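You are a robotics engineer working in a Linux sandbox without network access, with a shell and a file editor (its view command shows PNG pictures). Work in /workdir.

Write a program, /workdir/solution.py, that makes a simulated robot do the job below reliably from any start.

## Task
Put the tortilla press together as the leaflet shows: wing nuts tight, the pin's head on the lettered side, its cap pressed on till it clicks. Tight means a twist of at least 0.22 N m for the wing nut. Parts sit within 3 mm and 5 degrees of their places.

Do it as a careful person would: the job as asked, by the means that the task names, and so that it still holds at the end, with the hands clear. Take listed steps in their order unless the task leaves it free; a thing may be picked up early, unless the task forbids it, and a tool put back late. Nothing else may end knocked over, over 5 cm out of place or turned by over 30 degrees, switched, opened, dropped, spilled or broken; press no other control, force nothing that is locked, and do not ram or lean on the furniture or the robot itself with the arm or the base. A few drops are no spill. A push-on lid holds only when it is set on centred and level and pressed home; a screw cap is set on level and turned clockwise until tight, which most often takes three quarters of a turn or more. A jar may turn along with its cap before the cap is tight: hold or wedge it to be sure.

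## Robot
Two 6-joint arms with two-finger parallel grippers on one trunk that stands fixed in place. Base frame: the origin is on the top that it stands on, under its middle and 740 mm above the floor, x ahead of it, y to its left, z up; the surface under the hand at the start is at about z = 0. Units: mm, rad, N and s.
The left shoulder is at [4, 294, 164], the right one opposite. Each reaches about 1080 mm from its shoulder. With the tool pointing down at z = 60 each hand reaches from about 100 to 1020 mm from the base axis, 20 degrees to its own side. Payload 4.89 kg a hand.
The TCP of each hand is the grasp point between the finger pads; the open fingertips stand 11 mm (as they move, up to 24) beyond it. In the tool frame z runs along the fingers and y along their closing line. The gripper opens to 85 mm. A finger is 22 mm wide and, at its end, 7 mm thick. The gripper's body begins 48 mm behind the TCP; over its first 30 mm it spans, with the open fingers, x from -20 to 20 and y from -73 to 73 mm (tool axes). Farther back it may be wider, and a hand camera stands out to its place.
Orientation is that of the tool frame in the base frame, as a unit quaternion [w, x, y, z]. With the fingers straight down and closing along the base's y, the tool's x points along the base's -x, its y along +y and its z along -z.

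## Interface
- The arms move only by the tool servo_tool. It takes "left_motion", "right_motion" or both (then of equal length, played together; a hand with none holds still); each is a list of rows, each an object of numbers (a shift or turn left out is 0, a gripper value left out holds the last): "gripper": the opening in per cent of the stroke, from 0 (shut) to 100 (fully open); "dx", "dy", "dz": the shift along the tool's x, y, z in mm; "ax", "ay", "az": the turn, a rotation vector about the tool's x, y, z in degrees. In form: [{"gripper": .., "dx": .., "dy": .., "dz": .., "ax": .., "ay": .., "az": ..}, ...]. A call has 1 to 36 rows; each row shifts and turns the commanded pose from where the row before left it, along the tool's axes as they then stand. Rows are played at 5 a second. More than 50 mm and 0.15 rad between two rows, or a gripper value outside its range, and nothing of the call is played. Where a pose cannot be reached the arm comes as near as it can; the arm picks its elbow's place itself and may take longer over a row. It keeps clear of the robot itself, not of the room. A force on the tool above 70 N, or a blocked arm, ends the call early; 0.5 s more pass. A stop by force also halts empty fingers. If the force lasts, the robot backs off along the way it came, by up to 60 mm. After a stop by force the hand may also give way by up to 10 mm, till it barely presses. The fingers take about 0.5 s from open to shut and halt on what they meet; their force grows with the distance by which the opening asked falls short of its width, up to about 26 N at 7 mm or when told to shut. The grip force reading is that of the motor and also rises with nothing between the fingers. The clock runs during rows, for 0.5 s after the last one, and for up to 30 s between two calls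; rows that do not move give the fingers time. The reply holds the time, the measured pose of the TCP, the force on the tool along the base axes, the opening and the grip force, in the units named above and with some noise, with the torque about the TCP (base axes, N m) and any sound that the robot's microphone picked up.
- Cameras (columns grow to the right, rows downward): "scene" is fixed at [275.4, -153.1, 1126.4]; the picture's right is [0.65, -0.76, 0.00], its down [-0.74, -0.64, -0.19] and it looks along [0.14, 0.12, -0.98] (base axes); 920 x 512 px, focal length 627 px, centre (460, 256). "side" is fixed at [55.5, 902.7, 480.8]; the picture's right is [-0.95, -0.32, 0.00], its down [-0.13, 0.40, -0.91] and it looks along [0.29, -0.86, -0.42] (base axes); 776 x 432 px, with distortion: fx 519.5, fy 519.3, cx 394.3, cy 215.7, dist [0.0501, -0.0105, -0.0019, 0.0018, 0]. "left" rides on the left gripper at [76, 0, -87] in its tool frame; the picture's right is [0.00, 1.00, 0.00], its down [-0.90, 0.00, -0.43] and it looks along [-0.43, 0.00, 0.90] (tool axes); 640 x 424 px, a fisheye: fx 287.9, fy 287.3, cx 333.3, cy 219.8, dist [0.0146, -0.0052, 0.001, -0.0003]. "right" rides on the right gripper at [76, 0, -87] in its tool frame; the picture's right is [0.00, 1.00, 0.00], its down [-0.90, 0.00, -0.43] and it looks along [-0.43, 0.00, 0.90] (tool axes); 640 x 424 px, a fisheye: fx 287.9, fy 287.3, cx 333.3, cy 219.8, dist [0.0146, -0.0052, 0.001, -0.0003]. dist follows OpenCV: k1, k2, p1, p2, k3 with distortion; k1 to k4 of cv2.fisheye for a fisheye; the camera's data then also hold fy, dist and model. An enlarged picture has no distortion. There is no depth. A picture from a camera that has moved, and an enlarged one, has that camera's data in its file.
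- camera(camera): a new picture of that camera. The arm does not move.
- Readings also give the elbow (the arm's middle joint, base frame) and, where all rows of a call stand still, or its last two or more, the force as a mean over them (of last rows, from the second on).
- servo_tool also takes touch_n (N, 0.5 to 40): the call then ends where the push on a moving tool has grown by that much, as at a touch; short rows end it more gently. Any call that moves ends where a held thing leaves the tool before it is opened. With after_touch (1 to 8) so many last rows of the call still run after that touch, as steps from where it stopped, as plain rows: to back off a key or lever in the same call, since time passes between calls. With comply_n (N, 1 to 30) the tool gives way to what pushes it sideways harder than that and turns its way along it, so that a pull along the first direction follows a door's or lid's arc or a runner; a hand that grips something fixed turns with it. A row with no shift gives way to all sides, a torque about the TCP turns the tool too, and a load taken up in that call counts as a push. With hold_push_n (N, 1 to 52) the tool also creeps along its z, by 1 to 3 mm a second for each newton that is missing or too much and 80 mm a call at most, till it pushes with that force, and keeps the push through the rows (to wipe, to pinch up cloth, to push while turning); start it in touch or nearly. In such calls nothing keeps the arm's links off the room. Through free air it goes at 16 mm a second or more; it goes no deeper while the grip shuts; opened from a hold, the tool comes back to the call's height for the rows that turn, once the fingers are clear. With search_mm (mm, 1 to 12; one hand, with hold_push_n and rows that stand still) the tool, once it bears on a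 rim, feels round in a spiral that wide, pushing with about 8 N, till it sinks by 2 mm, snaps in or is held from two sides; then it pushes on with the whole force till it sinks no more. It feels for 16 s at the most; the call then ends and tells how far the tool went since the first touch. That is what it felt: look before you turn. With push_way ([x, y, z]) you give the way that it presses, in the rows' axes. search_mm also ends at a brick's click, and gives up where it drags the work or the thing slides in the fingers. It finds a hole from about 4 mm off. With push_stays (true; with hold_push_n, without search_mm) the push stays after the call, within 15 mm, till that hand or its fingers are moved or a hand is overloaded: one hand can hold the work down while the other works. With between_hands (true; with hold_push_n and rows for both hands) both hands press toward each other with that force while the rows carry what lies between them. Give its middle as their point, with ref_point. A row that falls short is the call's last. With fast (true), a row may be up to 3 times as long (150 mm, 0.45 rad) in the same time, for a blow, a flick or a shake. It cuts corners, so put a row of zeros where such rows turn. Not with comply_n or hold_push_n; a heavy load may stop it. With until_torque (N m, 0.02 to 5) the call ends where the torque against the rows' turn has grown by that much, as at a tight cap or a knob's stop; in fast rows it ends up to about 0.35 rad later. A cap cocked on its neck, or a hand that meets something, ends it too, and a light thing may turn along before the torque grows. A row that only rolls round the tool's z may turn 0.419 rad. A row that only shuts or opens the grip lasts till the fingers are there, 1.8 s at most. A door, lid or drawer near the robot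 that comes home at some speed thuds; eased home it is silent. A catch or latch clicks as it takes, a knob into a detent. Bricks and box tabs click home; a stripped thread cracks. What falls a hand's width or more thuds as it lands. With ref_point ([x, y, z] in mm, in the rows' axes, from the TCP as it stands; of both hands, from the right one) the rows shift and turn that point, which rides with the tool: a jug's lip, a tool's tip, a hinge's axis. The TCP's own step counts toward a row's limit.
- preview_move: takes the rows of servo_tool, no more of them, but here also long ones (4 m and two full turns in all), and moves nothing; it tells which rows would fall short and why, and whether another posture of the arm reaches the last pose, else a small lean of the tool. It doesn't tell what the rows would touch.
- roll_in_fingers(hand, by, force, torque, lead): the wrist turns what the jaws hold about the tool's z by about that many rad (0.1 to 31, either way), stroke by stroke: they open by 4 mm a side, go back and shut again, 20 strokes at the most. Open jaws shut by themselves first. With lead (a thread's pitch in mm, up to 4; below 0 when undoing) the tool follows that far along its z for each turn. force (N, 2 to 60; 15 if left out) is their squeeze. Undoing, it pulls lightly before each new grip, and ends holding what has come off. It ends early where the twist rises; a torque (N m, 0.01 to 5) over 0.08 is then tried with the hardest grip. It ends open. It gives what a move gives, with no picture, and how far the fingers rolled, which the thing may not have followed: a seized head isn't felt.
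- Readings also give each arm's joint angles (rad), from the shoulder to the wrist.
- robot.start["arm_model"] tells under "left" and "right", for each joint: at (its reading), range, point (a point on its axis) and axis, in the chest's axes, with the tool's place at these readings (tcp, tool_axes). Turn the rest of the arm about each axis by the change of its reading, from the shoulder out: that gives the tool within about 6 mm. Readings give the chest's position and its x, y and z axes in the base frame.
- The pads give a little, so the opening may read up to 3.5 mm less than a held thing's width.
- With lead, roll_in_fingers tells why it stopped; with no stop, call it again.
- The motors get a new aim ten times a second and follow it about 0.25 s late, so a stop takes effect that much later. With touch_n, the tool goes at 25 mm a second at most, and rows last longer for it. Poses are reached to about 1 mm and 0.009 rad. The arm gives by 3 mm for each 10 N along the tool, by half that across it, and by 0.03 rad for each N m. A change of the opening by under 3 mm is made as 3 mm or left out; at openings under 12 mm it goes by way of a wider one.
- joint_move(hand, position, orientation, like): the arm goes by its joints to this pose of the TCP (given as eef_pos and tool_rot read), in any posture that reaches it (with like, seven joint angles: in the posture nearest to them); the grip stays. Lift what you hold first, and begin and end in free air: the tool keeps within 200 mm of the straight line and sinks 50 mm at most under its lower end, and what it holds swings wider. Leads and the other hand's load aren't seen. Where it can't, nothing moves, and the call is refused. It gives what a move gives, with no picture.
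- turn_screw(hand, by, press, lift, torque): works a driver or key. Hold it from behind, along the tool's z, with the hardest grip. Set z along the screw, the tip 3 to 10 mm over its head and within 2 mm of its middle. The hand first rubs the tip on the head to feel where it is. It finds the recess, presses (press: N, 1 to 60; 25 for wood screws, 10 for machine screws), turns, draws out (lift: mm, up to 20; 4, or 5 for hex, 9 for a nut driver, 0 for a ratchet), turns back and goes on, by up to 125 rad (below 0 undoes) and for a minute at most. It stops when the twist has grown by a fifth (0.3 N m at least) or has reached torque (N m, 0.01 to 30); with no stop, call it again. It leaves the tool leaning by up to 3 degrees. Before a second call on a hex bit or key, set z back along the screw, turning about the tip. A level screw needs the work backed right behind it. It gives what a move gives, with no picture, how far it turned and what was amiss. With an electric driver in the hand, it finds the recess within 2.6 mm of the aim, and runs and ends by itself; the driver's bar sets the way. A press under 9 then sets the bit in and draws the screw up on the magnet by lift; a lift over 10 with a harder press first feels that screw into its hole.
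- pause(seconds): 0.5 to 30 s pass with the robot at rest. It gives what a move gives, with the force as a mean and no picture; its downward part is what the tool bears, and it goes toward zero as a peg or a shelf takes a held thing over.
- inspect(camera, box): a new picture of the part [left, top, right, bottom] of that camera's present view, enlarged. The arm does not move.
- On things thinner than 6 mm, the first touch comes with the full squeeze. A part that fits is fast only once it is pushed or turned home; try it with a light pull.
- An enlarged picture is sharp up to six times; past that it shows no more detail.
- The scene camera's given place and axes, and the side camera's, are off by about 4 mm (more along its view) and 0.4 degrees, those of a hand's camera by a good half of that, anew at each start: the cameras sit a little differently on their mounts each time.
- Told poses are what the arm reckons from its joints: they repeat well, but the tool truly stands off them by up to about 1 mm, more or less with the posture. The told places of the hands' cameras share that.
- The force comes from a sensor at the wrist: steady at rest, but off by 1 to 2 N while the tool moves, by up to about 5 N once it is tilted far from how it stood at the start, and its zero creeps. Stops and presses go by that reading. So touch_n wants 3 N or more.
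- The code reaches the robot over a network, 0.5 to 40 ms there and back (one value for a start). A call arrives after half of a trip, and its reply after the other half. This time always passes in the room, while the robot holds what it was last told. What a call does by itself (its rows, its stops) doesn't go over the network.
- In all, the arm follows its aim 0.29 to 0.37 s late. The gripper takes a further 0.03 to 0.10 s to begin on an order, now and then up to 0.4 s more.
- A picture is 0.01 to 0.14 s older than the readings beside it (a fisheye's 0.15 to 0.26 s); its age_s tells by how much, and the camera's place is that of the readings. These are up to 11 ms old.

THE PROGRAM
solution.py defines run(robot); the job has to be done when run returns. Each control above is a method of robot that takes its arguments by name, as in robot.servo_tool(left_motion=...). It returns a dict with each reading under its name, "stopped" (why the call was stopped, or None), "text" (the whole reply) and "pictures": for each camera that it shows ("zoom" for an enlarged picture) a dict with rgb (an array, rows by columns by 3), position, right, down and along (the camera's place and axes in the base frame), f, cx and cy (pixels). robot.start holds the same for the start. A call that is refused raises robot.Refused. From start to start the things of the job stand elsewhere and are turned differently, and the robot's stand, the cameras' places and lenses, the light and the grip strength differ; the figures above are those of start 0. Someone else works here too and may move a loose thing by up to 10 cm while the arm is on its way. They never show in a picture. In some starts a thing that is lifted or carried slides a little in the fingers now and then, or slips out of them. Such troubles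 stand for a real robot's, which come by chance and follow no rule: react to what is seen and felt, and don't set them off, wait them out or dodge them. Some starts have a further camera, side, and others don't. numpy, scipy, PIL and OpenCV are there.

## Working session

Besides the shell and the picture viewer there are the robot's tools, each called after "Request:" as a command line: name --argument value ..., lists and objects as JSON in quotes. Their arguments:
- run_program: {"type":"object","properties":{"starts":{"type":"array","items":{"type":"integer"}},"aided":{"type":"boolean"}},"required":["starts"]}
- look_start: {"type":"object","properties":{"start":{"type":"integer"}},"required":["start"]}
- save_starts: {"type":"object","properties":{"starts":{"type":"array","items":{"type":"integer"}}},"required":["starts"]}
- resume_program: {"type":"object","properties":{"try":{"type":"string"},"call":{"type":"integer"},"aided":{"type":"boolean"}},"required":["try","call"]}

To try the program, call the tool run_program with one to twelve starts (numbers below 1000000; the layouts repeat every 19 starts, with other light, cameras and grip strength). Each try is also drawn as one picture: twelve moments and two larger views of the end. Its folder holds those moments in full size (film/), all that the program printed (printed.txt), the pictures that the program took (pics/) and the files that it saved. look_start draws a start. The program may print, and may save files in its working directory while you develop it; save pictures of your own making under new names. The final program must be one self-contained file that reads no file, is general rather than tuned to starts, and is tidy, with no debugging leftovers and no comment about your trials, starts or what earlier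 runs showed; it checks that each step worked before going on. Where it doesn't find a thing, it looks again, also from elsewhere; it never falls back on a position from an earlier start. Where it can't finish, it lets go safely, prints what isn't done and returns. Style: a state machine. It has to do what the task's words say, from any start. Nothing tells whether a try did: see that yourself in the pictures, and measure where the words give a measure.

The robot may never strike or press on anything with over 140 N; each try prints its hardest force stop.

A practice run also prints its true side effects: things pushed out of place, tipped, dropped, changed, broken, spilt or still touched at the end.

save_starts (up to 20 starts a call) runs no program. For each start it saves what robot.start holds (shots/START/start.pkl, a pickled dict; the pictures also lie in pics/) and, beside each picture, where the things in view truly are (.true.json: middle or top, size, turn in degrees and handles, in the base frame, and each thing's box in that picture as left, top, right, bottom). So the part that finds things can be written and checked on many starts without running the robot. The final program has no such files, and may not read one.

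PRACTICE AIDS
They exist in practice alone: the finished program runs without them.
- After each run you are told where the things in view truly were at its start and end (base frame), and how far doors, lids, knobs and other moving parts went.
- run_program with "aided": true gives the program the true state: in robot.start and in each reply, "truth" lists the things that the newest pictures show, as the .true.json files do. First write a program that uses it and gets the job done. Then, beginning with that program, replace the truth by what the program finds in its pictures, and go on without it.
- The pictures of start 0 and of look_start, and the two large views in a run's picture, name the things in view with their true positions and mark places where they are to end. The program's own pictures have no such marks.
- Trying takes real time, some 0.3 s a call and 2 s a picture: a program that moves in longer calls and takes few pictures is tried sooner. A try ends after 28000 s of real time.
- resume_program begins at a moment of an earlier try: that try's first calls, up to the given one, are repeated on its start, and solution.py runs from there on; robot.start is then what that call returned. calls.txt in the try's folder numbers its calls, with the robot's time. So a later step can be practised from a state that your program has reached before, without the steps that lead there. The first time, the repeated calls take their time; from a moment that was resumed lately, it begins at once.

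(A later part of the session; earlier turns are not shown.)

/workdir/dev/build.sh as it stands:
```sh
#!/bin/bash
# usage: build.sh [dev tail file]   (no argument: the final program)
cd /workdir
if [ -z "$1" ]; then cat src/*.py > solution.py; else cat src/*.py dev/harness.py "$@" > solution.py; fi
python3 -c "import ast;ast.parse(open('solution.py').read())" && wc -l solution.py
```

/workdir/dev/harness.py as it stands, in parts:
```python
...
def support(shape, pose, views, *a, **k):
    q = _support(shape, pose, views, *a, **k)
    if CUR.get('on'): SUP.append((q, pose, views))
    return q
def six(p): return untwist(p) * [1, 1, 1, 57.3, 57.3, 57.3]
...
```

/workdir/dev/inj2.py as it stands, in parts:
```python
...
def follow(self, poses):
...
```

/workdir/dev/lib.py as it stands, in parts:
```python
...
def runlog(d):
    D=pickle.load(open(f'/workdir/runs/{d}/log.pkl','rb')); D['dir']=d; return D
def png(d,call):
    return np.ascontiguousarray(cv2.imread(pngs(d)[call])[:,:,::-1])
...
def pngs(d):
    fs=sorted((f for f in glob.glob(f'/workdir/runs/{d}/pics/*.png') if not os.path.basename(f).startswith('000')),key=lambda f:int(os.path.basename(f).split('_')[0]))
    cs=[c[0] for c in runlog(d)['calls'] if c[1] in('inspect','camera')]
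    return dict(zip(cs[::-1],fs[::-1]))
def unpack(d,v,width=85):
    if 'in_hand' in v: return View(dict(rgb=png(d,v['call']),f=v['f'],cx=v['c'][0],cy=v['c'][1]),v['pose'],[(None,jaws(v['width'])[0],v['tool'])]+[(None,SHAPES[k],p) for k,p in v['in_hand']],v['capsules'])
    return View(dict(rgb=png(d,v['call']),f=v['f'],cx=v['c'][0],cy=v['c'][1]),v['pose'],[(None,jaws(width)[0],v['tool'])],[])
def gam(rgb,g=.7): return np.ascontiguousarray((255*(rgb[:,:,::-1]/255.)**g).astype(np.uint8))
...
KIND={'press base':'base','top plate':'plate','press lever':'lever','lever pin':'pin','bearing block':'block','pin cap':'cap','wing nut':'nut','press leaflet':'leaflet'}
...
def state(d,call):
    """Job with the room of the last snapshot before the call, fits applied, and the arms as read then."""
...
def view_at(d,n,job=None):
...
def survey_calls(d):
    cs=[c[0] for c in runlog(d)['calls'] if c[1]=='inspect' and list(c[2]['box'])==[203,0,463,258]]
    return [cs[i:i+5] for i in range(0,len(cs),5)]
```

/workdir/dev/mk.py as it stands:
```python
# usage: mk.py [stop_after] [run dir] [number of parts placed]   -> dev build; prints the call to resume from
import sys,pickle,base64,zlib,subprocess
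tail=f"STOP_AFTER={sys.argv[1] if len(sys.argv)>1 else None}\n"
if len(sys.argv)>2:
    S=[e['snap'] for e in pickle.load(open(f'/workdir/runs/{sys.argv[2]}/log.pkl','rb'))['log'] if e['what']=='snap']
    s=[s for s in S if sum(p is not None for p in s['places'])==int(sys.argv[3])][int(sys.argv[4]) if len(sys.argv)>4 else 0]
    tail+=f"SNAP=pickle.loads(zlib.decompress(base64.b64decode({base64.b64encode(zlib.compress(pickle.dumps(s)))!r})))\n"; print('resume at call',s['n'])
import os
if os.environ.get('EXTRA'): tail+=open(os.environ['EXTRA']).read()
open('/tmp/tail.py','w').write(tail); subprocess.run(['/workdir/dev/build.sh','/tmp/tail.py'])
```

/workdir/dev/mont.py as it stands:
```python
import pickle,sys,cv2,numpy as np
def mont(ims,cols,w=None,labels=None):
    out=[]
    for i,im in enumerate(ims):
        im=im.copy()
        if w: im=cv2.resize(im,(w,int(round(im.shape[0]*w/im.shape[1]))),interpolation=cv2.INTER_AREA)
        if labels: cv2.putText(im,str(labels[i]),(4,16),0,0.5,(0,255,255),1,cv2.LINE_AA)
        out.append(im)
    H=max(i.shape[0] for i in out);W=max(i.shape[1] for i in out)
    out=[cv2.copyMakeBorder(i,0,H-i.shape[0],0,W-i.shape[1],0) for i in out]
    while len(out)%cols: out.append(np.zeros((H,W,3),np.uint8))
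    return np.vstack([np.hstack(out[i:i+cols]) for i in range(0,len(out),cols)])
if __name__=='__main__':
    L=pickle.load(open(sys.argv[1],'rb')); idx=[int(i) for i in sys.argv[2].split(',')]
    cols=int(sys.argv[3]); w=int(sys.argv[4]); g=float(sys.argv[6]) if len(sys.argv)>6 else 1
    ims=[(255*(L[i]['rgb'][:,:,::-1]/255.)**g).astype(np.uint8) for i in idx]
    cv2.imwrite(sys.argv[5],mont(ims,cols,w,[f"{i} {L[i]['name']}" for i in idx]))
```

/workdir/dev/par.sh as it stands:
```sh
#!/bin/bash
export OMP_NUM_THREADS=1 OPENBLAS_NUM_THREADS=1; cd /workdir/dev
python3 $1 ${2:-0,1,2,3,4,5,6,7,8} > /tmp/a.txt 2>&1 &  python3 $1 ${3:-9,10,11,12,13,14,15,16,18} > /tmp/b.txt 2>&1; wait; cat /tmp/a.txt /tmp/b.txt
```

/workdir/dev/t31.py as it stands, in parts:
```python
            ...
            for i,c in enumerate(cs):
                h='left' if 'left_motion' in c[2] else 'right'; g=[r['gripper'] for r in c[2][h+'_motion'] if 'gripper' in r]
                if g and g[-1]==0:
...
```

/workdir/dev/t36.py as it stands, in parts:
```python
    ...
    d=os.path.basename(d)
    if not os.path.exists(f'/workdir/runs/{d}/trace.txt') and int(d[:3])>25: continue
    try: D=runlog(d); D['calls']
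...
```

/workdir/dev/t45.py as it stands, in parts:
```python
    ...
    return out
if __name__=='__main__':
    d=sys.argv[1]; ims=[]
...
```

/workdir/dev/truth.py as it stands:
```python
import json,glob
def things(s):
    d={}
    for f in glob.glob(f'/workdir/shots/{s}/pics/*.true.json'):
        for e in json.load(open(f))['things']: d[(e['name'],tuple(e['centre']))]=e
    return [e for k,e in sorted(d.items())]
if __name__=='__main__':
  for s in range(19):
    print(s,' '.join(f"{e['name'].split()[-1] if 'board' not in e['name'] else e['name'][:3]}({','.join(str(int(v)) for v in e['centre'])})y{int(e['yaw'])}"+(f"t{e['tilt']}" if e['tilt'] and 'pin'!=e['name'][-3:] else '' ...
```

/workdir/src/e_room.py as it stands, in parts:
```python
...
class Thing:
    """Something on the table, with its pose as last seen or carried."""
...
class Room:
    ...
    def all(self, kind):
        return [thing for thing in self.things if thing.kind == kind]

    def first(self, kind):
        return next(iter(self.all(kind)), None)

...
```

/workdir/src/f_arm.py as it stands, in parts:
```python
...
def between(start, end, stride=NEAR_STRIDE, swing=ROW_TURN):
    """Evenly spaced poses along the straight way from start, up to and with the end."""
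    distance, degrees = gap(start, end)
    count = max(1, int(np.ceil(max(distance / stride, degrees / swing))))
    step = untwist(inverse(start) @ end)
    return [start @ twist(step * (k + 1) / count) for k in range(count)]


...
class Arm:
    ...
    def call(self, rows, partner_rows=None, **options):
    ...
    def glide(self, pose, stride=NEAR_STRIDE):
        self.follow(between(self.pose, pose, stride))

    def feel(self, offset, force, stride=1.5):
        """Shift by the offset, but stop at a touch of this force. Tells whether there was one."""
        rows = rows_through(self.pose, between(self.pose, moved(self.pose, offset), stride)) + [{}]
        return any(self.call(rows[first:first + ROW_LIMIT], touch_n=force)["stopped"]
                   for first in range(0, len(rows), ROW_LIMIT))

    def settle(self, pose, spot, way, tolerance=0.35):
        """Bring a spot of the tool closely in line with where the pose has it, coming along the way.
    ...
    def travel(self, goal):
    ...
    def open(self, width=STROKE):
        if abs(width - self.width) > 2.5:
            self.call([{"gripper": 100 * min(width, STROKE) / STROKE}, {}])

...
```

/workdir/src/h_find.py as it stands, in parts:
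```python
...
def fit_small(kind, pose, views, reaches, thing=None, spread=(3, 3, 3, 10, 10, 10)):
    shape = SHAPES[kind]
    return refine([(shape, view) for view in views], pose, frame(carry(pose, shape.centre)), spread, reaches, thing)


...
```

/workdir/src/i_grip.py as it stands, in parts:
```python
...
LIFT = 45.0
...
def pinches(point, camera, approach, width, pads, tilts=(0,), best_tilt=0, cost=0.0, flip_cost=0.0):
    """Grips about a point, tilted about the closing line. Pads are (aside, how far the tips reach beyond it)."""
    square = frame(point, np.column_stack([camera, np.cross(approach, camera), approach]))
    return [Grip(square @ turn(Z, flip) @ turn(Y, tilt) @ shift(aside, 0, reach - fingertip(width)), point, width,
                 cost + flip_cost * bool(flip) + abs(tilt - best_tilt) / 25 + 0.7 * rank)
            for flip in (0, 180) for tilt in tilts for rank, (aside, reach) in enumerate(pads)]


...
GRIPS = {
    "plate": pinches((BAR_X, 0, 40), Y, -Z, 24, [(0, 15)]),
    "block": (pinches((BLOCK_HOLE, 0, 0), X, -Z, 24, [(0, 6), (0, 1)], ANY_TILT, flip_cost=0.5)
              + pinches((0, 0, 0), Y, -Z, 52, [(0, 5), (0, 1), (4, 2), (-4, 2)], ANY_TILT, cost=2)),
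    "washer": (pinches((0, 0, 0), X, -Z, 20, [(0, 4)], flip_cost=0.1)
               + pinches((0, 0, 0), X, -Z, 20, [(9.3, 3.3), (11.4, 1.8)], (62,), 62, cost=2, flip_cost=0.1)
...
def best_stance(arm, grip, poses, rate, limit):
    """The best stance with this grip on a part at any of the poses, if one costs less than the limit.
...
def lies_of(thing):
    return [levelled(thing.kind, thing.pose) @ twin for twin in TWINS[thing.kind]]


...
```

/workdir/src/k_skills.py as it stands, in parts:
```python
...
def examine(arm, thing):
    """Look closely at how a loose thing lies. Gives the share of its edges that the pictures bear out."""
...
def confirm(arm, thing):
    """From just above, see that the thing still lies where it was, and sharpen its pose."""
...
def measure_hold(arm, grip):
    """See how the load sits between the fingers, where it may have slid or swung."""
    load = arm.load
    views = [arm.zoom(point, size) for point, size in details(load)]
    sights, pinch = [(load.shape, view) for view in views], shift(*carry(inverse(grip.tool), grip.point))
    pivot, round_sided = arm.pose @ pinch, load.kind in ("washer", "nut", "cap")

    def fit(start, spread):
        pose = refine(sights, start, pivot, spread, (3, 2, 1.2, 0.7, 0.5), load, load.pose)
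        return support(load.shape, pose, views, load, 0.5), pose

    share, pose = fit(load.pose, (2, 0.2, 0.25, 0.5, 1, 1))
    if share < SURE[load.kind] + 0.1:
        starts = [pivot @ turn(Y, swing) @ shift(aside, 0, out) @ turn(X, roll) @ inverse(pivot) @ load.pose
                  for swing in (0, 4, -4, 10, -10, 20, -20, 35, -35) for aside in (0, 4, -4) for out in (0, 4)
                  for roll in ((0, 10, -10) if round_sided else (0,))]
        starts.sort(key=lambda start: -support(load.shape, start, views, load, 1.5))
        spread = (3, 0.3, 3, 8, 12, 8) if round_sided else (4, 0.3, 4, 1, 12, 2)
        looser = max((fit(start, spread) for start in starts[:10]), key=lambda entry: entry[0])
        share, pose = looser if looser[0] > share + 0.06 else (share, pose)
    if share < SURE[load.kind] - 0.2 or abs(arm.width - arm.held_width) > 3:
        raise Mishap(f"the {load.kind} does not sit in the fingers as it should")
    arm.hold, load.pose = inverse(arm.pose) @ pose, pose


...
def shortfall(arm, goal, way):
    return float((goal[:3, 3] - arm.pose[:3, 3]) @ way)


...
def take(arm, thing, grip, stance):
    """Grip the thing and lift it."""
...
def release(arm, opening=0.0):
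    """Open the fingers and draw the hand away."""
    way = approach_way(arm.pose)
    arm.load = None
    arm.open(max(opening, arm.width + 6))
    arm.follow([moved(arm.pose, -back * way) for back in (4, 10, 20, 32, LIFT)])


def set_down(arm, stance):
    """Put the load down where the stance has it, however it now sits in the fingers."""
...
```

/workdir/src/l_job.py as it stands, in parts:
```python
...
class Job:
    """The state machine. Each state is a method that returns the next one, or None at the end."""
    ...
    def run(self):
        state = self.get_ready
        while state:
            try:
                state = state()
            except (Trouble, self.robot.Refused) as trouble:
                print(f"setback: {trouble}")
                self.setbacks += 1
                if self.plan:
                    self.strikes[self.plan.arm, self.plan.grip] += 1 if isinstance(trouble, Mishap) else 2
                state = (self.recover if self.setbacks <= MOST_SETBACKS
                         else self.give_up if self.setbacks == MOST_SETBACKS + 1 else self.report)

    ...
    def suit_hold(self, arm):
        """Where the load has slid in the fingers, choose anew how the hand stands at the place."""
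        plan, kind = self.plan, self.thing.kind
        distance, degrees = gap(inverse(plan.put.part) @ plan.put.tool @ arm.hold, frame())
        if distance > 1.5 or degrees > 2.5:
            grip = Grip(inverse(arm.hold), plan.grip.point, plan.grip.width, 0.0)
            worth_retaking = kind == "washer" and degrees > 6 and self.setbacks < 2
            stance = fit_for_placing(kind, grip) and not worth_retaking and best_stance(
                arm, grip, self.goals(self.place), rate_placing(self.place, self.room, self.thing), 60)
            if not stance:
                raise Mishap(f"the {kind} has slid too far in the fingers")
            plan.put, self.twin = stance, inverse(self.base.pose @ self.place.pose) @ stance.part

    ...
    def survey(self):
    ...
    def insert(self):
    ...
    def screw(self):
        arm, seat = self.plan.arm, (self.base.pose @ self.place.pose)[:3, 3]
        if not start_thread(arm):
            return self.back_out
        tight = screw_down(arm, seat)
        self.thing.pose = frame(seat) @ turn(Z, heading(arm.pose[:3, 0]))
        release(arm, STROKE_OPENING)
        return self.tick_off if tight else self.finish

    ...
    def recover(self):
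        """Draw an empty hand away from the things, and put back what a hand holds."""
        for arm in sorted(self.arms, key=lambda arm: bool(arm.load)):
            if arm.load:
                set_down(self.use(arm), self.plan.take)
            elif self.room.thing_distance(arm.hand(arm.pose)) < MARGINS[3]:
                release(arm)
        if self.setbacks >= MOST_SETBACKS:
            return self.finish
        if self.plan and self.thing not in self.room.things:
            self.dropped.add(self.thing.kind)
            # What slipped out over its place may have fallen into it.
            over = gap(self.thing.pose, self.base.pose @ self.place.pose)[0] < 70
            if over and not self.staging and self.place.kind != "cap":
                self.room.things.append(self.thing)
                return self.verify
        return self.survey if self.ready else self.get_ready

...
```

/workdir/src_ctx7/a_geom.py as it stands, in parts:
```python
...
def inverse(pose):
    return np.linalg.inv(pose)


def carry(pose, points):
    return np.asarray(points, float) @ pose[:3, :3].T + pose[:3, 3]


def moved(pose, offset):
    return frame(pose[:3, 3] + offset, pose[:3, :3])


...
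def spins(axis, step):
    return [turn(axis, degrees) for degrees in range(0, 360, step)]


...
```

```bash
cd /workdir/dev; cat calls.py; python3 calls.py 039_start1026 211 224 | cut -c1-230; cat ../runs/039_start1026/trace.txt | sed -n 1,16p | cut -c1-200
```

```text
from lib import *
np.set_printoptions(precision=2,suppress=True,linewidth=200)
d=sys.argv[1]; D=runlog(d); a,b=int(sys.argv[2]),int(sys.argv[3])
def P(r,h):
    w,x,y,z=r[h+'_tool_rot']; return frame(r[h+'_eef_pos'],Rotation.from_quat([x,y,z,w]).as_matrix())
last=None
for n,name,kw,r in D['calls']:
    if name!='servo_tool': continue
    if a<=n<=b and last:
        for h in('left','right'):
            rows=kw.get(h+'_motion')
            if not rows: continue
            T=P(last,h)
            for q in rows: T=T@twist(np.array([q.get(k,0) for k in('dx','dy','dz','ax','ay','az')])*[1,1,1,np.pi/180,np.pi/180,np.pi/180])
            print(n,h[0],len(rows),'cmd',T[:3,3]-P(last,h)[:3,3],'got',P(r,h)[:3,3]-P(last,h)[:3,3],'at',r[h+'_eef_pos'],round(heading(-P(r,h)[:3,0])),'F',r[h+'_wrist_force'],r[h+'_width'],[k[:6] for k in kw if 'motion' not in k],[q['gripper'] for q in rows if 'gripper' in q] or '','STOP' if r['stopped'] else '')
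    last=r
212 r 2 cmd [0. 0. 0.] got [0. 0. 0.] at [445.0, -115.6, 69.9] 90 F [0.3, 0.3, -0.3] 26.0 [] [30.58823529411765] 
213 r 5 cmd [ -0.29   0.62 -23.21] got [  0.    1.  -23.3] at [445.0, -114.6, 46.6] 90 F [0.3, 0.1, -0.3] 26.0 []  
214 r 7 cmd [-0.24 -0.35  0.07] got [-0.3 -1.   0.2] at [444.7, -115.6, 46.8] 90 F [0.1, 0.6, -0.3] 26.0 []  
215 r 7 cmd [-0.02  0.4  -0.08] got [0.1 0.4 0.2] at [444.8, -115.2, 47.0] 90 F [-0.1, 0.1, -0.2] 26.0 []  
216 r 19 cmd [  0.    -0.   -25.81] got [  0.1   0.1 -22.9] at [444.9, -115.1, 24.1] 90 F [-0.2, 0.3, 0.0] 26.0 ['touch_']  STOP
217 r 7 cmd [0. 0. 0.] got [0.  0.2 1.9] at [444.9, -114.9, 26.0] 90 F [-1.0, 0.3, 5.8] 0.0 [] [24.11764705882353, 19.764705882352942, 0.0] 
218 r 2 cmd [0. 0. 0.] got [-0.1 -0.1  0.4] at [444.8, -115.0, 26.4] 90 F [0.0, 0.3, -0.1] 6.1 [] [7.0588235294117645] 
219 r 8 cmd [-0. -0. 45.] got [ 0.   0.  42.5] at [444.8, -115.0, 68.9] 90 F [0.2, 0.2, -0.9] 6.1 []  
220 r 2 cmd [0. 0. 0.] got [ 0.   0.  -0.1] at [444.8, -115.0, 68.8] 90 F [0.2, 0.1, -1.1] 85.3 [] [100.0] 
221 r 5 cmd [-0.09 76.03  5.21] got [-0.1 76.3  5.3] at [444.7, -38.7, 74.1] 90 F [0.0, -0.3, -0.2] 85.3 []  
223 r 8 cmd [  0.01 -72.9  -17.53] got [ -0.7 -72.8 -17.6] at [444.0, -111.5, 56.5] 90 F [-0.4, 0.4, -0.3] 85.3 []  
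choose call 204 t=359 cpu=1 mem=102 
inspect call 204 t=359 cpu=1 mem=102 washer on the lettered side
   grounded washer -0.9
   examine washer q=0.95 moved [ 0.8 -0.1 -1.  -1.3 -8.2  4.3] pics [206, 208] 
make_plan call 208 t=362 cpu=1 mem=172 
setback trial 0 [ 444.84 -115.56    1.  ] (np.float64(3.0735779138726715), 34)
   confirm washer q=0.96 moved [-0.1  0.6  0.   0.   0.   0.4] pics [211] 
   [216] row 19 (right hand): the force on the tool changed by as mu 
setback the fingers did not close on the washer 0.0
   grounded washer -0.7
   examine washer q=0.95 moved [-0.3 -0.4  0.7  0.   0.9  0.3] pics [222, 224] 
setback trial 1 [ 444.43 -115.39    1.  ] (np.float64(2.8520661194087324), 34)
   confirm washer q=0.96 moved [0.1 0.4 0.  0.  0.  0.2] pics [227] 
   [231] row 18 (right hand): the force on the tool changed by as mu 
setback the fingers did not close on the washer 0.0
   grounded washer -0.8
```

```bash
cd /workdir; cat > dev/x5.py <<'EOF'

def trial(self):
    thing = self.thing; arm = self.arms[1]
    for tilt, push, stops in VARIANTS:
        try:
            t = np.radians(tilt)
            GRIPS['washer'] = pinches((0, 0, 0), X, -Z, 20, [(11 - .4 * np.sin(t) if tilt else 0, 0.6 * np.cos(t))], (tilt,), flip_cost=0.1)
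            stance = None
            for grip in GRIPS['washer']:
                s = best_stance(arm, grip, lies_of(thing), rate_taking, 60)
                if s and not stance: stance, g = s, grip
            if not stance: print('setback none', tilt); continue
            grip = g; tool = stance.tool; way = -Z
            arm.open(44); arm.travel(moved(tool, 45 * Z)); confirm(arm, thing)
            stance = best_stance(arm, grip, lies_of(thing), rate_taking, 60); tool = stance.tool
            arm.open(26); arm.settle(moved(tool, 22 * Z), carry(inverse(grip.tool), grip.point), way, 0.4)
            arm.feel(way * (shortfall(arm, tool, way) + 3.5), 3.5); out = [round(shortfall(arm, tool, way), 1)]
            if push: arm.glide(moved(arm.pose, -push * Z))
            out += [arm.force[2], round(shortfall(arm, tool, way), 1)]
            for w in stops: arm.call([{'gripper': w / .85}, {}, {}]); out += [(arm.width, arm.force[2], round(shortfall(arm, tool, way), 1))]
            arm.follow(between(arm.pose, moved(arm.pose, -10 * way), 3) + [moved(arm.pose, -back * way) for back in (20, 32, LIFT)])
            print('setback', tilt, push, stops, str(out).replace('np.float64', ''), arm.width)
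            arm.load, arm.hold, arm.held_width = thing, inverse(grip.tool), arm.width
            measure_hold(arm, grip)
            print('setback   HELD', arm.width, six(grip.tool @ arm.hold))
            set_down(arm, stance)
        except Trouble as e:
            print('setback  ', e); release(arm)
            if thing not in self.room.things: self.room.things.append(thing)
            thing.pose = stance.part
        arm.open(); examine(arm, thing)
    raise Enough
Job.make_plan = trial
VARIANTS = [(0, 0, (20.5, 17)), (0, 2, (20.5, 17)), (0, 2, (20.5, 17, 0)), (0, 3.5, (20.5, 17, 0)), (0, 2, (18,)), (15, 0, (20.5, 17, 0)), (15, 2, (20.5, 17, 0)),
            (15, 2, (20.5, 17)), (30, 0, (20.5, 17, 0)), (30, 2, (20.5, 17, 0))]
EOF
EXTRA=dev/x5.py python3 dev/mk.py None 038_start1026 4
```

```text
2592 solution.py
resume at call 204
```

Request:
resume_program --try "038_start1026" --call 204 --aided true

```text
start 1026: the program ran to its end; ended at 437 s after 44 calls; force stops 0; side effects: none; picture: runs/040_start1026/film.png
truly, at the start (base frame, mm): press base middle [386.0, 58.0, 56.0], turned -91.0 degrees; top plate middle [398.0, 358.0, 38.0], turned -93.0 degrees; press lever middle [248.0, 334.0, 22.0], turned -89.0 degrees; lever pin middle [379.0, -308.0, 21.0], turned -86.0 degrees; bearing block middle [246.0, -227.0, 22.0], turned 107.0 degrees; washer middle [380.0, -182.0, 19.0], turned 4.0 degrees; bearing block middle [479.0, -267.0, 22.0], turned 74.0 degrees; washer middle [384.0, -242.0, 19.0], turned 4.0 degrees; pin cap middle [374.0, -402.0, 9.0], turned -112.0 degrees; wing nut middle [279.0, -132.0, 10.0], turned -170.0 degrees; wing nut middle [192.0, -144.0, 10.0], turned 58.0 degrees; press leaflet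 middle [628.0, 52.0, 133.0], turned -89.0 degrees; fittings board middle [364.0, -244.0, 11.0], turned -86.0 degrees
truly, at the end (base frame, mm): press base middle [386.0, 58.0, 56.0], turned -91.0 degrees; top plate middle [385.0, 49.0, 52.0], turned -90.0 degrees; press lever middle [248.0, 334.0, 22.0], turned -89.0 degrees; lever pin middle [379.0, -308.0, 21.0], turned -86.0 degrees; bearing block middle [328.0, -63.0, 36.0], turned -91.0 degrees; washer middle [437.0, -117.0, 9.0], turned -78.0 degrees; bearing block middle [441.0, -64.0, 36.0], turned -91.0 degrees; washer middle [440.0, -77.0, 49.0], turned 92.0 degrees; pin cap middle [374.0, -402.0, 9.0], turned -112.0 degrees; wing nut middle [279.0, -132.0, 10.0], turned -170.0 degrees; wing nut middle [192.0, -144.0, 10.0], turned 58.0 degrees; fittings board middle [364.0, -244.0, 11.0], turned -86.0 degrees; press leaflet middle [628.0, 52.0, 133.0], turned -89.0 degrees; plate board middle [387.0, 373.0, 5.0], turned -89.0 degrees
setback 0 0 (20.5, 17) [-0.6, (0.3), -0.6, (19.9, (0.94), -0.2), (17.2, (4.21), 1.1)] 17.2
setback   HELD 17.2 [  0.23   0.42 -44.11   0.27  -0.07  89.48]
setback 0 2 (20.5, 17) [-0.8, (4.92), -0.9, (20.4, (5.97), -0.6), (16.4, (6.11), -0.4)] 16.4
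setback   HELD 16.4 [-27.87  -5.23 -31.51  20.5   35.76  80.68]
setback none 0
setback none 0
setback none 0
setback none 15
setback none 15
setback none 15
setback none 30
setback none 30
end t 436.7 calls 248
```

```bash
cd /workdir/dev; cat ../runs/040_start1026/trace.txt | sed -n 6,22p | cut -c1-170; cat show.py; python3 - <<'EOF'
import sys; sys.path.insert(0,'/workdir/dev')
from lib import *
P=pngs('040_start1026'); ks=sorted(P); print(ks)
cv2.imwrite('/workdir/my/a.png',np.vstack([np.hstack([cv2.resize(gam(png('040_start1026',k)),(300,300)) for k in row]) for row in (ks[2:6],(ks[6:10]+ks[-1:]*4)[:4])]))
EOF
```

```text
   confirm washer q=0.96 moved [0.  0.3 0.  0.  0.  0.2] pics [211] 
   [214] row 19 (right hand): the force on the tool changed by as mu 
setback 0 0 (20.5, 17) [-0.6, (0.3), -0.6, (19.9, (0.94), -0.2), (17.2, (4.21), 1.1)] 17.2
   measure_hold washer q=0.95 moved [-0.1 -0.2 -0.   0.3  0.1 -0. ] pics [218] 
setback   HELD 17.2 [  0.23   0.42 -44.11   0.27  -0.07  89.48]
   grounded washer -0.5
   examine washer q=0.96 moved [-0.9 -0.3  2.4 -0.3  1.6 -0.2] pics [225, 227] 
   confirm washer q=0.96 moved [0.1 0.2 0.  0.  0.  0.4] pics [230] 
   [234] row 18 (right hand): the force on the tool changed by as mu 
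setback 0 2 (20.5, 17) [-0.8, (4.92), -0.9, (20.4, (5.97), -0.6), (16.4, (6.11), -0.4)] 16.4
   measure_hold washer q=0.57 moved [-10.6  26.3  10.5  35.3  13.2   4.3] pics [239] 
setback   HELD 16.4 [-27.87  -5.23 -31.51  20.5   35.76  80.68]
   grounded washer -1.7
   examine washer q=0.89 moved [-9.7  4.   9.9 31.8 81.1 51.1] pics [246, 248] 
setback none 0
setback none 0
setback none 0
# usage: show.py run n1,n2 [width]  -> my/a.png with the fits that used those picture calls
from lib import *
d=sys.argv[1]; D=runlog(d); ims=[]; W=int(sys.argv[3]) if len(sys.argv)>3 else 380
for n in map(int,sys.argv[2].split(',')):
    E=[e for e in D['log'] if e['what']=='fit' and any(v['call']==n for v in e['views'])]
    if not E: ims.append(gam(png(d,n))); continue
    e=E[-1]; pv=[v for v in e['views'] if v['call']==n][0]; v=unpack(d,pv)
    ims.append(cv2.putText(draw(v,[(SHAPES[e['kind']],e['pose'])]),f"{n} {e['name']} {e['q']:.2f}",(4,26),0,.9,(0,255,255),2))
cv2.imwrite('/workdir/my/a.png',mont(ims,min(len(ims),1520//W),W))
[206, 208, 211, 218, 225, 227, 230, 239, 246, 248]
```

View /workdir/my/a.png

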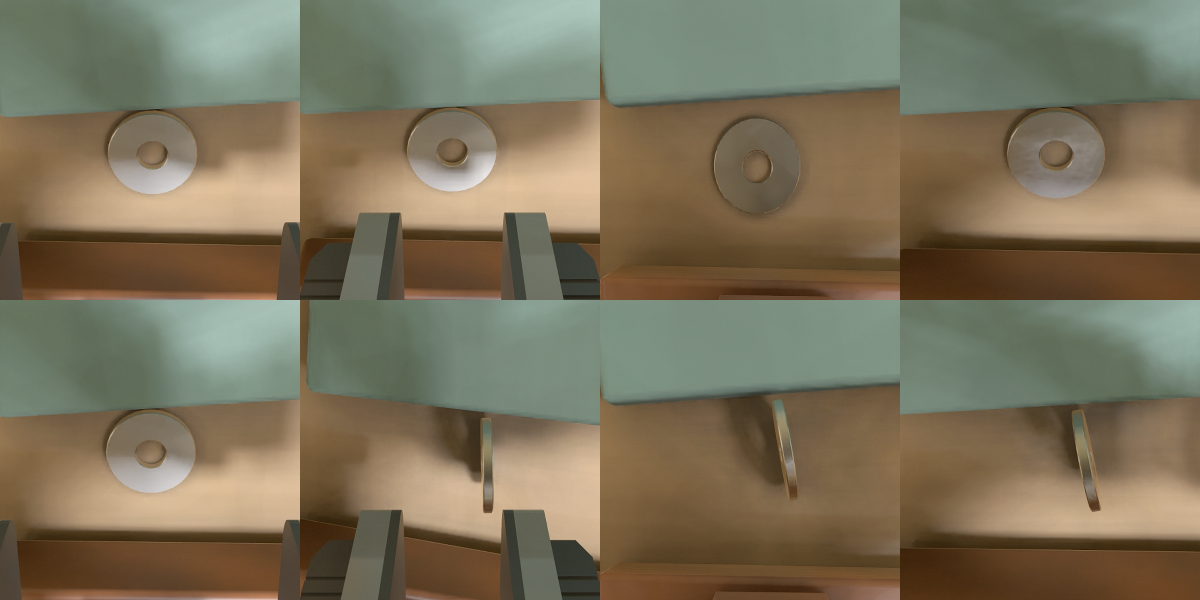

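```bash
cd /workdir; cat > dev/x5.py <<'EOF'

def corner(tilt):
    t = np.radians(tilt); h = 1.3 * (np.tan(t) - 1 / np.tan(t)); d = .5
    return pinches((0, 0, 0), X, -Z, 20, [(11 - d * np.sin(t) + h * np.cos(t), d * np.cos(t) + h * np.sin(t))], (tilt,), flip_cost=0.1)
def trial(self):
    thing = self.thing; arm = self.arms[1]
    for tilt in VARIANTS:
        try:
            stance = None
            for grip in corner(tilt):
                s = best_stance(arm, grip, lies_of(thing), rate_taking, 60)
                if s and not stance: stance, g = s, grip
            if not stance: print('setback none', tilt, thing.middle); continue
            grip = g
            print('setback trial', tilt, thing.middle, stance.cost)
            take(arm, thing, grip, stance)
            back = arm.pose; first = six(grip.tool @ arm.hold)
            arm.glide(moved(arm.pose, (0, -60, 60)), 40); arm.glide(back, 40); measure_hold(arm, grip)
            print('setback   HELD', arm.width, first.round(1), six(grip.tool @ arm.hold).round(1))
            set_down(arm, stance)
        except Trouble as e:
            print('setback  ', e, arm.width); release(arm)
            if thing not in self.room.things: self.room.things.append(thing)
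            thing.pose = stance.part
        arm.open(); examine(arm, thing)
    raise Enough
Job.make_plan = trial
VARIANTS = [45, 45, 45, 35, 35, 35, 25, 25, 25]
EOF
EXTRA=dev/x5.py python3 dev/mk.py None 038_start1026 4
```

```text
2585 solution.py
resume at call 204
```

Request:
resume_program --try "038_start1026" --call 204 --aided true

```text
start 1026: the program ran to its end; ended at 392 s after 18 calls; force stops 0; side effects: none; picture: runs/041_start1026/film.png
truly, at the start (base frame, mm): press base middle [386.0, 58.0, 56.0], turned -91.0 degrees; top plate middle [398.0, 358.0, 38.0], turned -93.0 degrees; press lever middle [248.0, 334.0, 22.0], turned -89.0 degrees; lever pin middle [379.0, -308.0, 21.0], turned -86.0 degrees; bearing block middle [246.0, -227.0, 22.0], turned 107.0 degrees; washer middle [380.0, -182.0, 19.0], turned 4.0 degrees; bearing block middle [479.0, -267.0, 22.0], turned 74.0 degrees; washer middle [384.0, -242.0, 19.0], turned 4.0 degrees; pin cap middle [374.0, -402.0, 9.0], turned -112.0 degrees; wing nut middle [279.0, -132.0, 10.0], turned -170.0 degrees; wing nut middle [192.0, -144.0, 10.0], turned 58.0 degrees; press leaflet middle [628.0, 52.0, 133.0], turned -89.0 degrees; fittings board middle [364.0, -244.0, 11.0], turned -86.0 degrees
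truly, at the end (base frame, mm): press base middle [386.0, 58.0, 56.0], turned -91.0 degrees; top plate middle [385.0, 49.0, 52.0], turned -90.0 degrees; press lever middle [248.0, 334.0, 22.0], turned -89.0 degrees; lever pin middle [379.0, -308.0, 21.0], turned -86.0 degrees; bearing block middle [328.0, -63.0, 36.0], turned -91.0 degrees; washer middle [444.0, -102.0, 1.0], turned -147.0 degrees; bearing block middle [441.0, -64.0, 36.0], turned -91.0 degrees; washer middle [440.0, -77.0, 49.0], turned 92.0 degrees; pin cap middle [374.0, -402.0, 9.0], turned -112.0 degrees; wing nut middle [279.0, -132.0, 10.0], turned -170.0 degrees; wing nut middle [192.0, -144.0, 10.0], turned 58.0 degrees; fittings board middle [364.0, -244.0, 11.0], turned -86.0 degrees; press leaflet middle [628.0, 52.0, 133.0], turned -89.0 degrees; plate board middle [387.0, 373.0, 5.0], turned -89.0 degrees
setback trial 45 [ 444.75 -115.31    1.  ] 4.996837833604021
setback   the fingers did not close on the washer 0.0
setback none 45 [ 444.57 -102.56    1.  ]
setback none 45 [ 444.57 -102.56    1.  ]
setback none 35 [ 444.57 -102.56    1.  ]
setback none 35 [ 444.57 -102.56    1.  ]
setback none 35 [ 444.57 -102.56    1.  ]
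setback none 25 [ 444.57 -102.56    1.  ]
setback none 25 [ 444.57 -102.56    1.  ]
setback none 25 [ 444.57 -102.56    1.  ]
end t 391.8 calls 222
```

```bash
cd /workdir/dev; cat > t47.py <<'EOF'
from lib import *
import re
for d in sorted(glob.glob('/workdir/runs/0[2-3]*_start*')):
    try: L=open(d+'/trace.txt').read().split('\n')
    except: continue
    n=sum(l.startswith('pick') for l in L); out=[]
    for i,l in enumerate(L):
        if ('slipped out' in l or 'slid too far' in l or 'does not sit' in l) and l.startswith('setback:') and not any('INJECT' in k for k in L[i-3:i]):
            st=[k for k in L[:i] if re.match(r'[a-z_]+ call',k)]; pick=[k for k in st if k.startswith('pick')][-1]
            nxt=[k for k in L[i:] if re.match(r'[a-z_]+ call',k)][0]; c=int(nxt.split()[2])
            D=runlog(os.path.basename(d)); C=[k for k in D['calls'] if k[1]=='servo_tool' and k[0]<=c]
            if not C: continue
            h='left' if 'left_motion' in C[-1][2] else 'right'
            shut=[k for k in C if any(r.get('gripper')==0 for r in k[2].get(h+'_motion',[]))][-1]
            out.append(f"{l[13:32]} in {st[-1].split()[0]} dt={C[-1][3]['t']-shut[3]['t']:.1f} d={np.round(np.subtract(C[-1][3][h+'_eef_pos'],shut[3][h+'_eef_pos'])).tolist()}")
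    if n>4 or out: print(os.path.basename(d),n,'; '.join(out))
EOF
python3 t47.py | awk '{n+=$2} NF>2{print} END{print NR" runs", n" picks"}'
```

```text
032_start21 5 washer slipped out  in pick dt=2.2 d=[0.0, 0.0, 44.0]
032_start27 16 pin slipped out of  in pick dt=1.4 d=[0.0, -9.0, 15.0]; pin slipped out of  in pick dt=1.4 d=[0.0, -10.0, 16.0]; pin slipped out of  in insert dt=38.6 d=[-68.0, 492.0, 74.0]
034_start44 12 lever slipped out o in pick dt=2.2 d=[-0.0, -0.0, 45.0]
035_start1010 26 nut does not sit in in align dt=16.3 d=[-2.0, -1.0, 21.0]; lever slipped out o in align dt=5.8 d=[94.0, -142.0, 173.0]; pin has slid too fa in align dt=55.5 d=[-4.0, 533.0, 70.0]; pin has slid too fa in align dt=49.8 d=[0.0, 537.0, 71.0]; pin has slid too fa in align dt=83.9 d=[98.0, 108.0, 79.0]; pin has slid too fa in align dt=86.4 d=[99.0, 109.0, 80.0]; pin has slid too fa in align dt=98.7 d=[92.0, 108.0, 79.0]; pin has slid too fa in align dt=115.5 d=[90.0, 105.0, 81.0]; pin has slid too fa in align dt=100.1 d=[81.0, 104.0, 79.0]; pin has slid too fa in align dt=85.1 d=[100.0, 107.0, 80.0]; pin has slid too fa in align dt=56.9 d=[82.0, 105.0, 78.0]; pin has slid too fa in align dt=50.7 d=[99.0, 108.0, 80.0]
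035_start1012 15 nut slipped out of  in pick dt=2.1 d=[0.0, 0.0, 45.0]
035_start1014 17 nut slipped out of  in pick dt=2.2 d=[0.0, 0.0, 45.0]; nut slipped out of  in stage dt=7.0 d=[-306.0, -181.0, 25.0]
035_start1023 16 block slipped out o in align dt=4.8 d=[-116.0, 184.0, 86.0]
038_start1027 14 block slipped out o in align dt=4.2 d=[14.0, 44.0, 69.0]
038_start1038 15 nut slipped out of  in align dt=4.8 d=[-35.0, 94.0, 68.0]; nut slipped out of  in align dt=5.1 d=[-115.0, 108.0, 113.0]
36 runs 456 picks
```

```bash
cd /workdir/dev; export OMP_NUM_THREADS=1 OPENBLAS_NUM_THREADS=1; cat > t48.py <<'EOF'
# replay of surveys that follow a drop:  cases() -> (run, calls, kind)
from lib import *
import re
cv2.setNumThreads(1)
def true_pose(e):
    kind=KIND.get(e['name'],e['name']); return kind,np.array(e['centre'],float),e.get('tilt'),e.get('yaw')
def cases(pat='03[58]_start*'):
    out=[]
    for d in sorted(glob.glob('/workdir/runs/'+pat)):
        d=os.path.basename(d); S=survey_calls(d); kind=None; k=0
        for l in open(f'/workdir/runs/{d}/trace.txt'):
            m=re.match(r'setback: the (\w+) slipped',l)
            if m: kind=m.group(1); k=0
            if l.startswith('tick_off'): kind=None
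            if l.startswith('survey') and kind:
                n=int(l.split()[2]); s=[s for s in S if s[0]>n][0]
                if k<2 or (d.endswith('1029') and n>330 and k<8): out.append((d,s,kind))
                k+=1
    return out
def replay(d,calls,kind):
    D=runlog(d); job=state(d,calls[0]); views=[view_at(D,n) for n in calls]
    snaps=[e['snap'] for e in D['log'] if e['what']=='snap' and e['snap']['n']<=calls[0]]
    T={}
    for c in D['calls']:
        if c[0] in calls and c[3].get('truth'):
            t=c[3]['truth']
            for e in (t['things'] if isinstance(t,dict) else t): T[e['name'],tuple(np.round(e['centre']))]=true_pose(e)
    true=[t for t in T.values() if t[0]==kind and all(np.linalg.norm(p.middle-t[1])>6 for p in job.placed if p.kind==kind)]
    loose=[t for t in job.room.all(kind) if t not in job.placed]
    gone=[t for t in loose if all(np.linalg.norm(t.middle-e[1])>8 for e in true)]
    for t in gone: job.room.things.remove(t)
    true=[e for e in true if all(np.linalg.norm(t.middle-e[1])>8 for t in loose)] or true
    job.thing=None; job.dropped={kind}; job.surveys=5
    return job,views,true
def do_survey(job,views):
    it=iter(views)
    for a in job.arms: a.travel=a.open=lambda *x:None; a.free_near=lambda p:p; a.picture=lambda box:next(it)
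    job.park=lambda a:None; job.survey()
if __name__=='__main__':
    for d,calls,kind in cases()[int(sys.argv[1])::2]:
        job,views,true=replay(d,calls,kind); t0=time.time(); do_survey(job,views)
        found=[t.middle for t in job.room.all(kind) if t not in job.placed]
        miss=[min([np.linalg.norm(f-e[1]) for f in found],default=999) for e in true]
        print(d,calls[0],kind,[(e[1].round().tolist(),e[2] and round(e[2])) for e in true],'miss',np.round(miss),'' if max(miss,default=0)<10 else f'<<< {np.round(found).tolist()}',f'{time.time()-t0:.0f}s',flush=True)
EOF
./par.sh t48.py 0 1 | sort
```

```text
035_start1008 230 nut [([446.0, -343.0, 20.0], 0)] miss [2.]  1s
035_start1008 476 pin [([394.0, -306.0, 21.0], 90)] miss [2.]  2s
035_start1009 352 nut [([471.0, -361.0, 8.0], 89)] miss [5.]  1s
035_start1009 391 nut [([471.0, -361.0, 8.0], 89)] miss [1.]  1s
035_start1010 495 lever [([344.0, 235.0, 21.0], 90)] miss [287.] <<< [[320.0, -51.0, 23.0]] 18s
035_start1010 543 lever [([395.0, -21.0, 91.0], 90)] miss [95.] <<< [[319.0, -35.0, 35.0]] 19s
035_start1010 562 lever [([395.0, -21.0, 91.0], 90)] miss [27.] <<< [[393.0, -42.0, 108.0]] 16s
035_start1012 358 nut [([125.0, 51.0, 10.0], 0)] miss [1.]  1s
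035_start1012 572 cap [([462.0, -169.0, 19.0], 0)] miss [5.]  1s
035_start1014 283 nut [([235.0, -243.0, 10.0], 0), ([470.0, -225.0, 20.0], 0)] miss [1. 1.]  1s
035_start1014 437 nut [([336.0, 198.0, 60.0], 0), ([498.0, 175.0, 10.0], 0)] miss [175.   5.] <<< [[501.0, 176.0, 6.0]] 2s
035_start1014 464 nut [([195.0, 0.0, 10.0], 0)] miss [2.]  1s
035_start1016 563 cap [([254.0, -321.0, 19.0], 0)] miss [2.]  1s
035_start1017 251 washer [([398.0, -180.0, 19.0], 0)] miss [1.]  1s
035_start1017 522 lever [([260.0, 383.0, 22.0], 0)] miss [9.]  16s
035_start1017 58 plate [([429.0, 431.0, 38.0], 0)] miss [1.]  32s
035_start1022 492 pin [([149.0, 138.0, 8.0], 95)] miss [7.]  2s
035_start1023 177 block [([512.0, -307.0, 16.0], 60)] miss [3.]  1s
035_start1023 212 block [([446.0, -181.0, 22.0], 90)] miss [1.]  1s
035_start1025 145 block [([359.0, -64.0, 49.0], 66), ([455.0, -60.0, 36.0], 0)] miss [10. 96.] <<< [[360.0, -68.0, 40.0]] 2s
035_start1025 163 block [([359.0, -64.0, 49.0], 66)] miss [6.]  1s
038_start1026 158 washer [([444.0, -115.0, 1.0], 0)] miss [2.]  1s
038_start1027 174 block [([317.0, -228.0, 22.0], 0)] miss [2.]  2s
038_start1027 309 nut [([420.0, -222.0, 17.0], 90)] miss [1.]  1s
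038_start1027 59 plate [([340.0, 34.0, 52.0], 0)] miss [0.]  40s
038_start1028 411 lever [([514.0, 401.0, 22.0], 180)] miss [1.]  18s
038_start1028 525 cap [([496.0, 191.0, 10.0], 90)] miss [7.]  1s
038_start1029 103 block [([385.0, -131.0, 54.0], 90)] miss [67.] <<< [[280.0, -500.0, 13.0], [450.0, -144.0, 41.0]] 4s
038_start1029 242 block [([385.0, -131.0, 54.0], 90)] miss [242.] <<< [[521.0, -450.0, 12.0], [453.0, 99.0, 23.0]] 2s
038_start1031 132 block [([312.0, -129.0, 19.0], 89)] miss [999] <<< [] 11s
038_start1031 144 block [([312.0, -129.0, 19.0], 89)] miss [3.]  2s
038_start1038 252 nut [([472.0, -282.0, 10.0], 0)] miss [2.]  1s
038_start1038 373 nut [([390.0, -196.0, 20.0], 0)] miss [5.]  1s
038_start1038 616 cap [([619.0, -310.0, 10.0], 90)] miss [8.]  1s
038_start1039 668 nut [([387.0, -110.0, 6.0], 114)] miss [10.] <<< [[383.0, -116.0, 13.0]] 3s
038_start1039 892 lever [([398.0, 40.0, 92.0], 180)] miss [22.] <<< [[396.0, 32.0, 112.0]] 23s
038_start1039 913 lever [([398.0, 40.0, 92.0], 180)] miss [19.] <<< [[392.0, 33.0, 108.0]] 22s
038_start1041 526 nut [([313.0, -150.0, 34.0], 0), ([402.0, -138.0, 60.0], 0)] miss [ 3. 93.] <<< [[314.0, -150.0, 32.0]] 1s
038_start1041 58 plate [([418.0, 228.0, 86.0], 28)] miss [999] <<< [] 46s
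038_start1041 71 plate [([418.0, 228.0, 86.0], 28)] miss [999] <<< [] 46s
038_start1042 455 lever [([328.0, 138.0, 63.0], 87)] miss [178.] <<< [[459.0, 25.0, 20.0]] 20s
038_start1042 468 lever [([328.0, 138.0, 63.0], 87)] miss [103.] <<< [[283.0, 57.0, 108.0]] 20s
038_start1042 634 pin [([213.0, 104.0, 8.0], 95)] miss [2.]  3s
038_start1044 133 block [([275.0, -160.0, 22.0], 0)] miss [2.]  2s
038_start1044 240 washer [([278.0, -30.0, 1.0], 180)] miss [2.]  1s
038_start1044 280 washer [([278.0, -30.0, 1.0], 180)] miss [0.]  1s
```

```bash
cd /workdir/dev; export OMP_NUM_THREADS=1 OPENBLAS_NUM_THREADS=1; cat > t49.py <<'EOF'
from lib import *
cv2.setNumThreads(1)
ALIKE=[flip@roll for flip in spins(Z,180) for roll in spins(X,90)]
ds=sorted(os.path.basename(d) for d in glob.glob('/workdir/runs/03[2458]_start*'))[int(sys.argv[1])::2]
for d in ds:
    try: D=runlog(d)
    except: continue
    out=[]
    for e in D['log']:
        if e['what']=='fit' and e['name']=='examine' and e['kind']=='block' and e['q']>.6:
            th=Thing('block',e['pose']); views=[unpack(d,v) for v in e['views']]
            F=[]
            for a in ALIKE:
                p=fit_small('block',e['pose']@a,views,(2,1.2,.7),th); F.append(support(th.shape,p,views,th,.6))
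            k=int(np.argmax(F[1:]))+1
            out.append(f"{F[0]:.2f}/{F[k]:.2f}"+(f"<<{e['n']}" if F[k]>F[0]-.02 else ''))
    print(d[4:],' '.join(out),flush=True)
EOF
./par.sh t49.py 0 1 | sort
```

```text
start1008 0.97/0.87 0.99/0.84
start1009 0.98/0.82 0.98/0.88
start1010 0.97/0.80 0.98/0.84
start1012 0.98/0.83 0.96/0.88
start1014 0.94/0.82 0.98/0.80 0.99/0.81 0.98/0.82
start1016 0.95/0.83 0.98/0.80 0.97/0.82 0.97/0.84
start1017 0.96/0.86 0.96/0.87 0.93/0.80 0.98/0.81
start1022 0.95/0.80 0.98/0.80 0.98/0.83
start1023 0.96/0.81 0.89/0.81 0.98/0.80 0.98/0.79 0.79/0.98<<193 0.95/0.81 0.93/0.82
start1025 0.97/0.85 0.99/0.84
start1026 0.99/0.80 0.98/0.82
start1027 0.97/0.82 0.99/0.83 0.95/0.86
start1028 0.93/0.79 0.98/0.88
start1029 0.98/0.87 0.97/0.81 0.98/0.88 0.98/0.88 0.98/0.88 0.98/0.88 0.98/0.88 0.98/0.88 0.98/0.83 0.66/0.74<<431
start1031 0.97/0.83 0.96/0.86 0.94/0.84 0.85/0.92<<173 0.95/0.85 0.94/0.84 0.93/0.85 0.94/0.85 0.92/0.84 0.94/0.84 0.94/0.84 0.94/0.85
start1038 0.97/0.77 0.95/0.82 0.94/0.81
start1039 0.93/0.69 0.96/0.86
start1041 0.96/0.81 0.98/0.79 0.98/0.84
start1042 0.93/0.83 0.95/0.83 0.98/0.80 0.96/0.78
start1044 0.97/0.85 0.98/0.83 0.96/0.85
start19 0.98/0.80 0.95/0.81
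start21 0.98/0.83 0.98/0.88
start27 0.98/0.80 0.97/0.82
start29 0.97/0.89 0.94/0.83 0.98/0.84 0.98/0.82
start32 0.98/0.91 0.97/0.87
start33 
start36 0.96/0.87 0.98/0.78
start37 0.98/0.85 0.98/0.84
start40 0.98/0.80 0.95/0.87
start42 0.97/0.90 0.97/0.83
start43 0.98/0.82 0.97/0.89
start44 0.99/0.83 0.98/0.83
start45 0.93/0.81 0.92/0.81 0.98/0.87 0.97/0.81
start46 0.94/0.77 0.96/0.77
start47 0.94/0.83 0.98/0.80 0.95/0.81
start49 0.98/0.80 0.94/0.83
start50 0.97/0.82 0.98/0.78 0.97/0.85
start52 0.96/0.79 0.96/0.81
```

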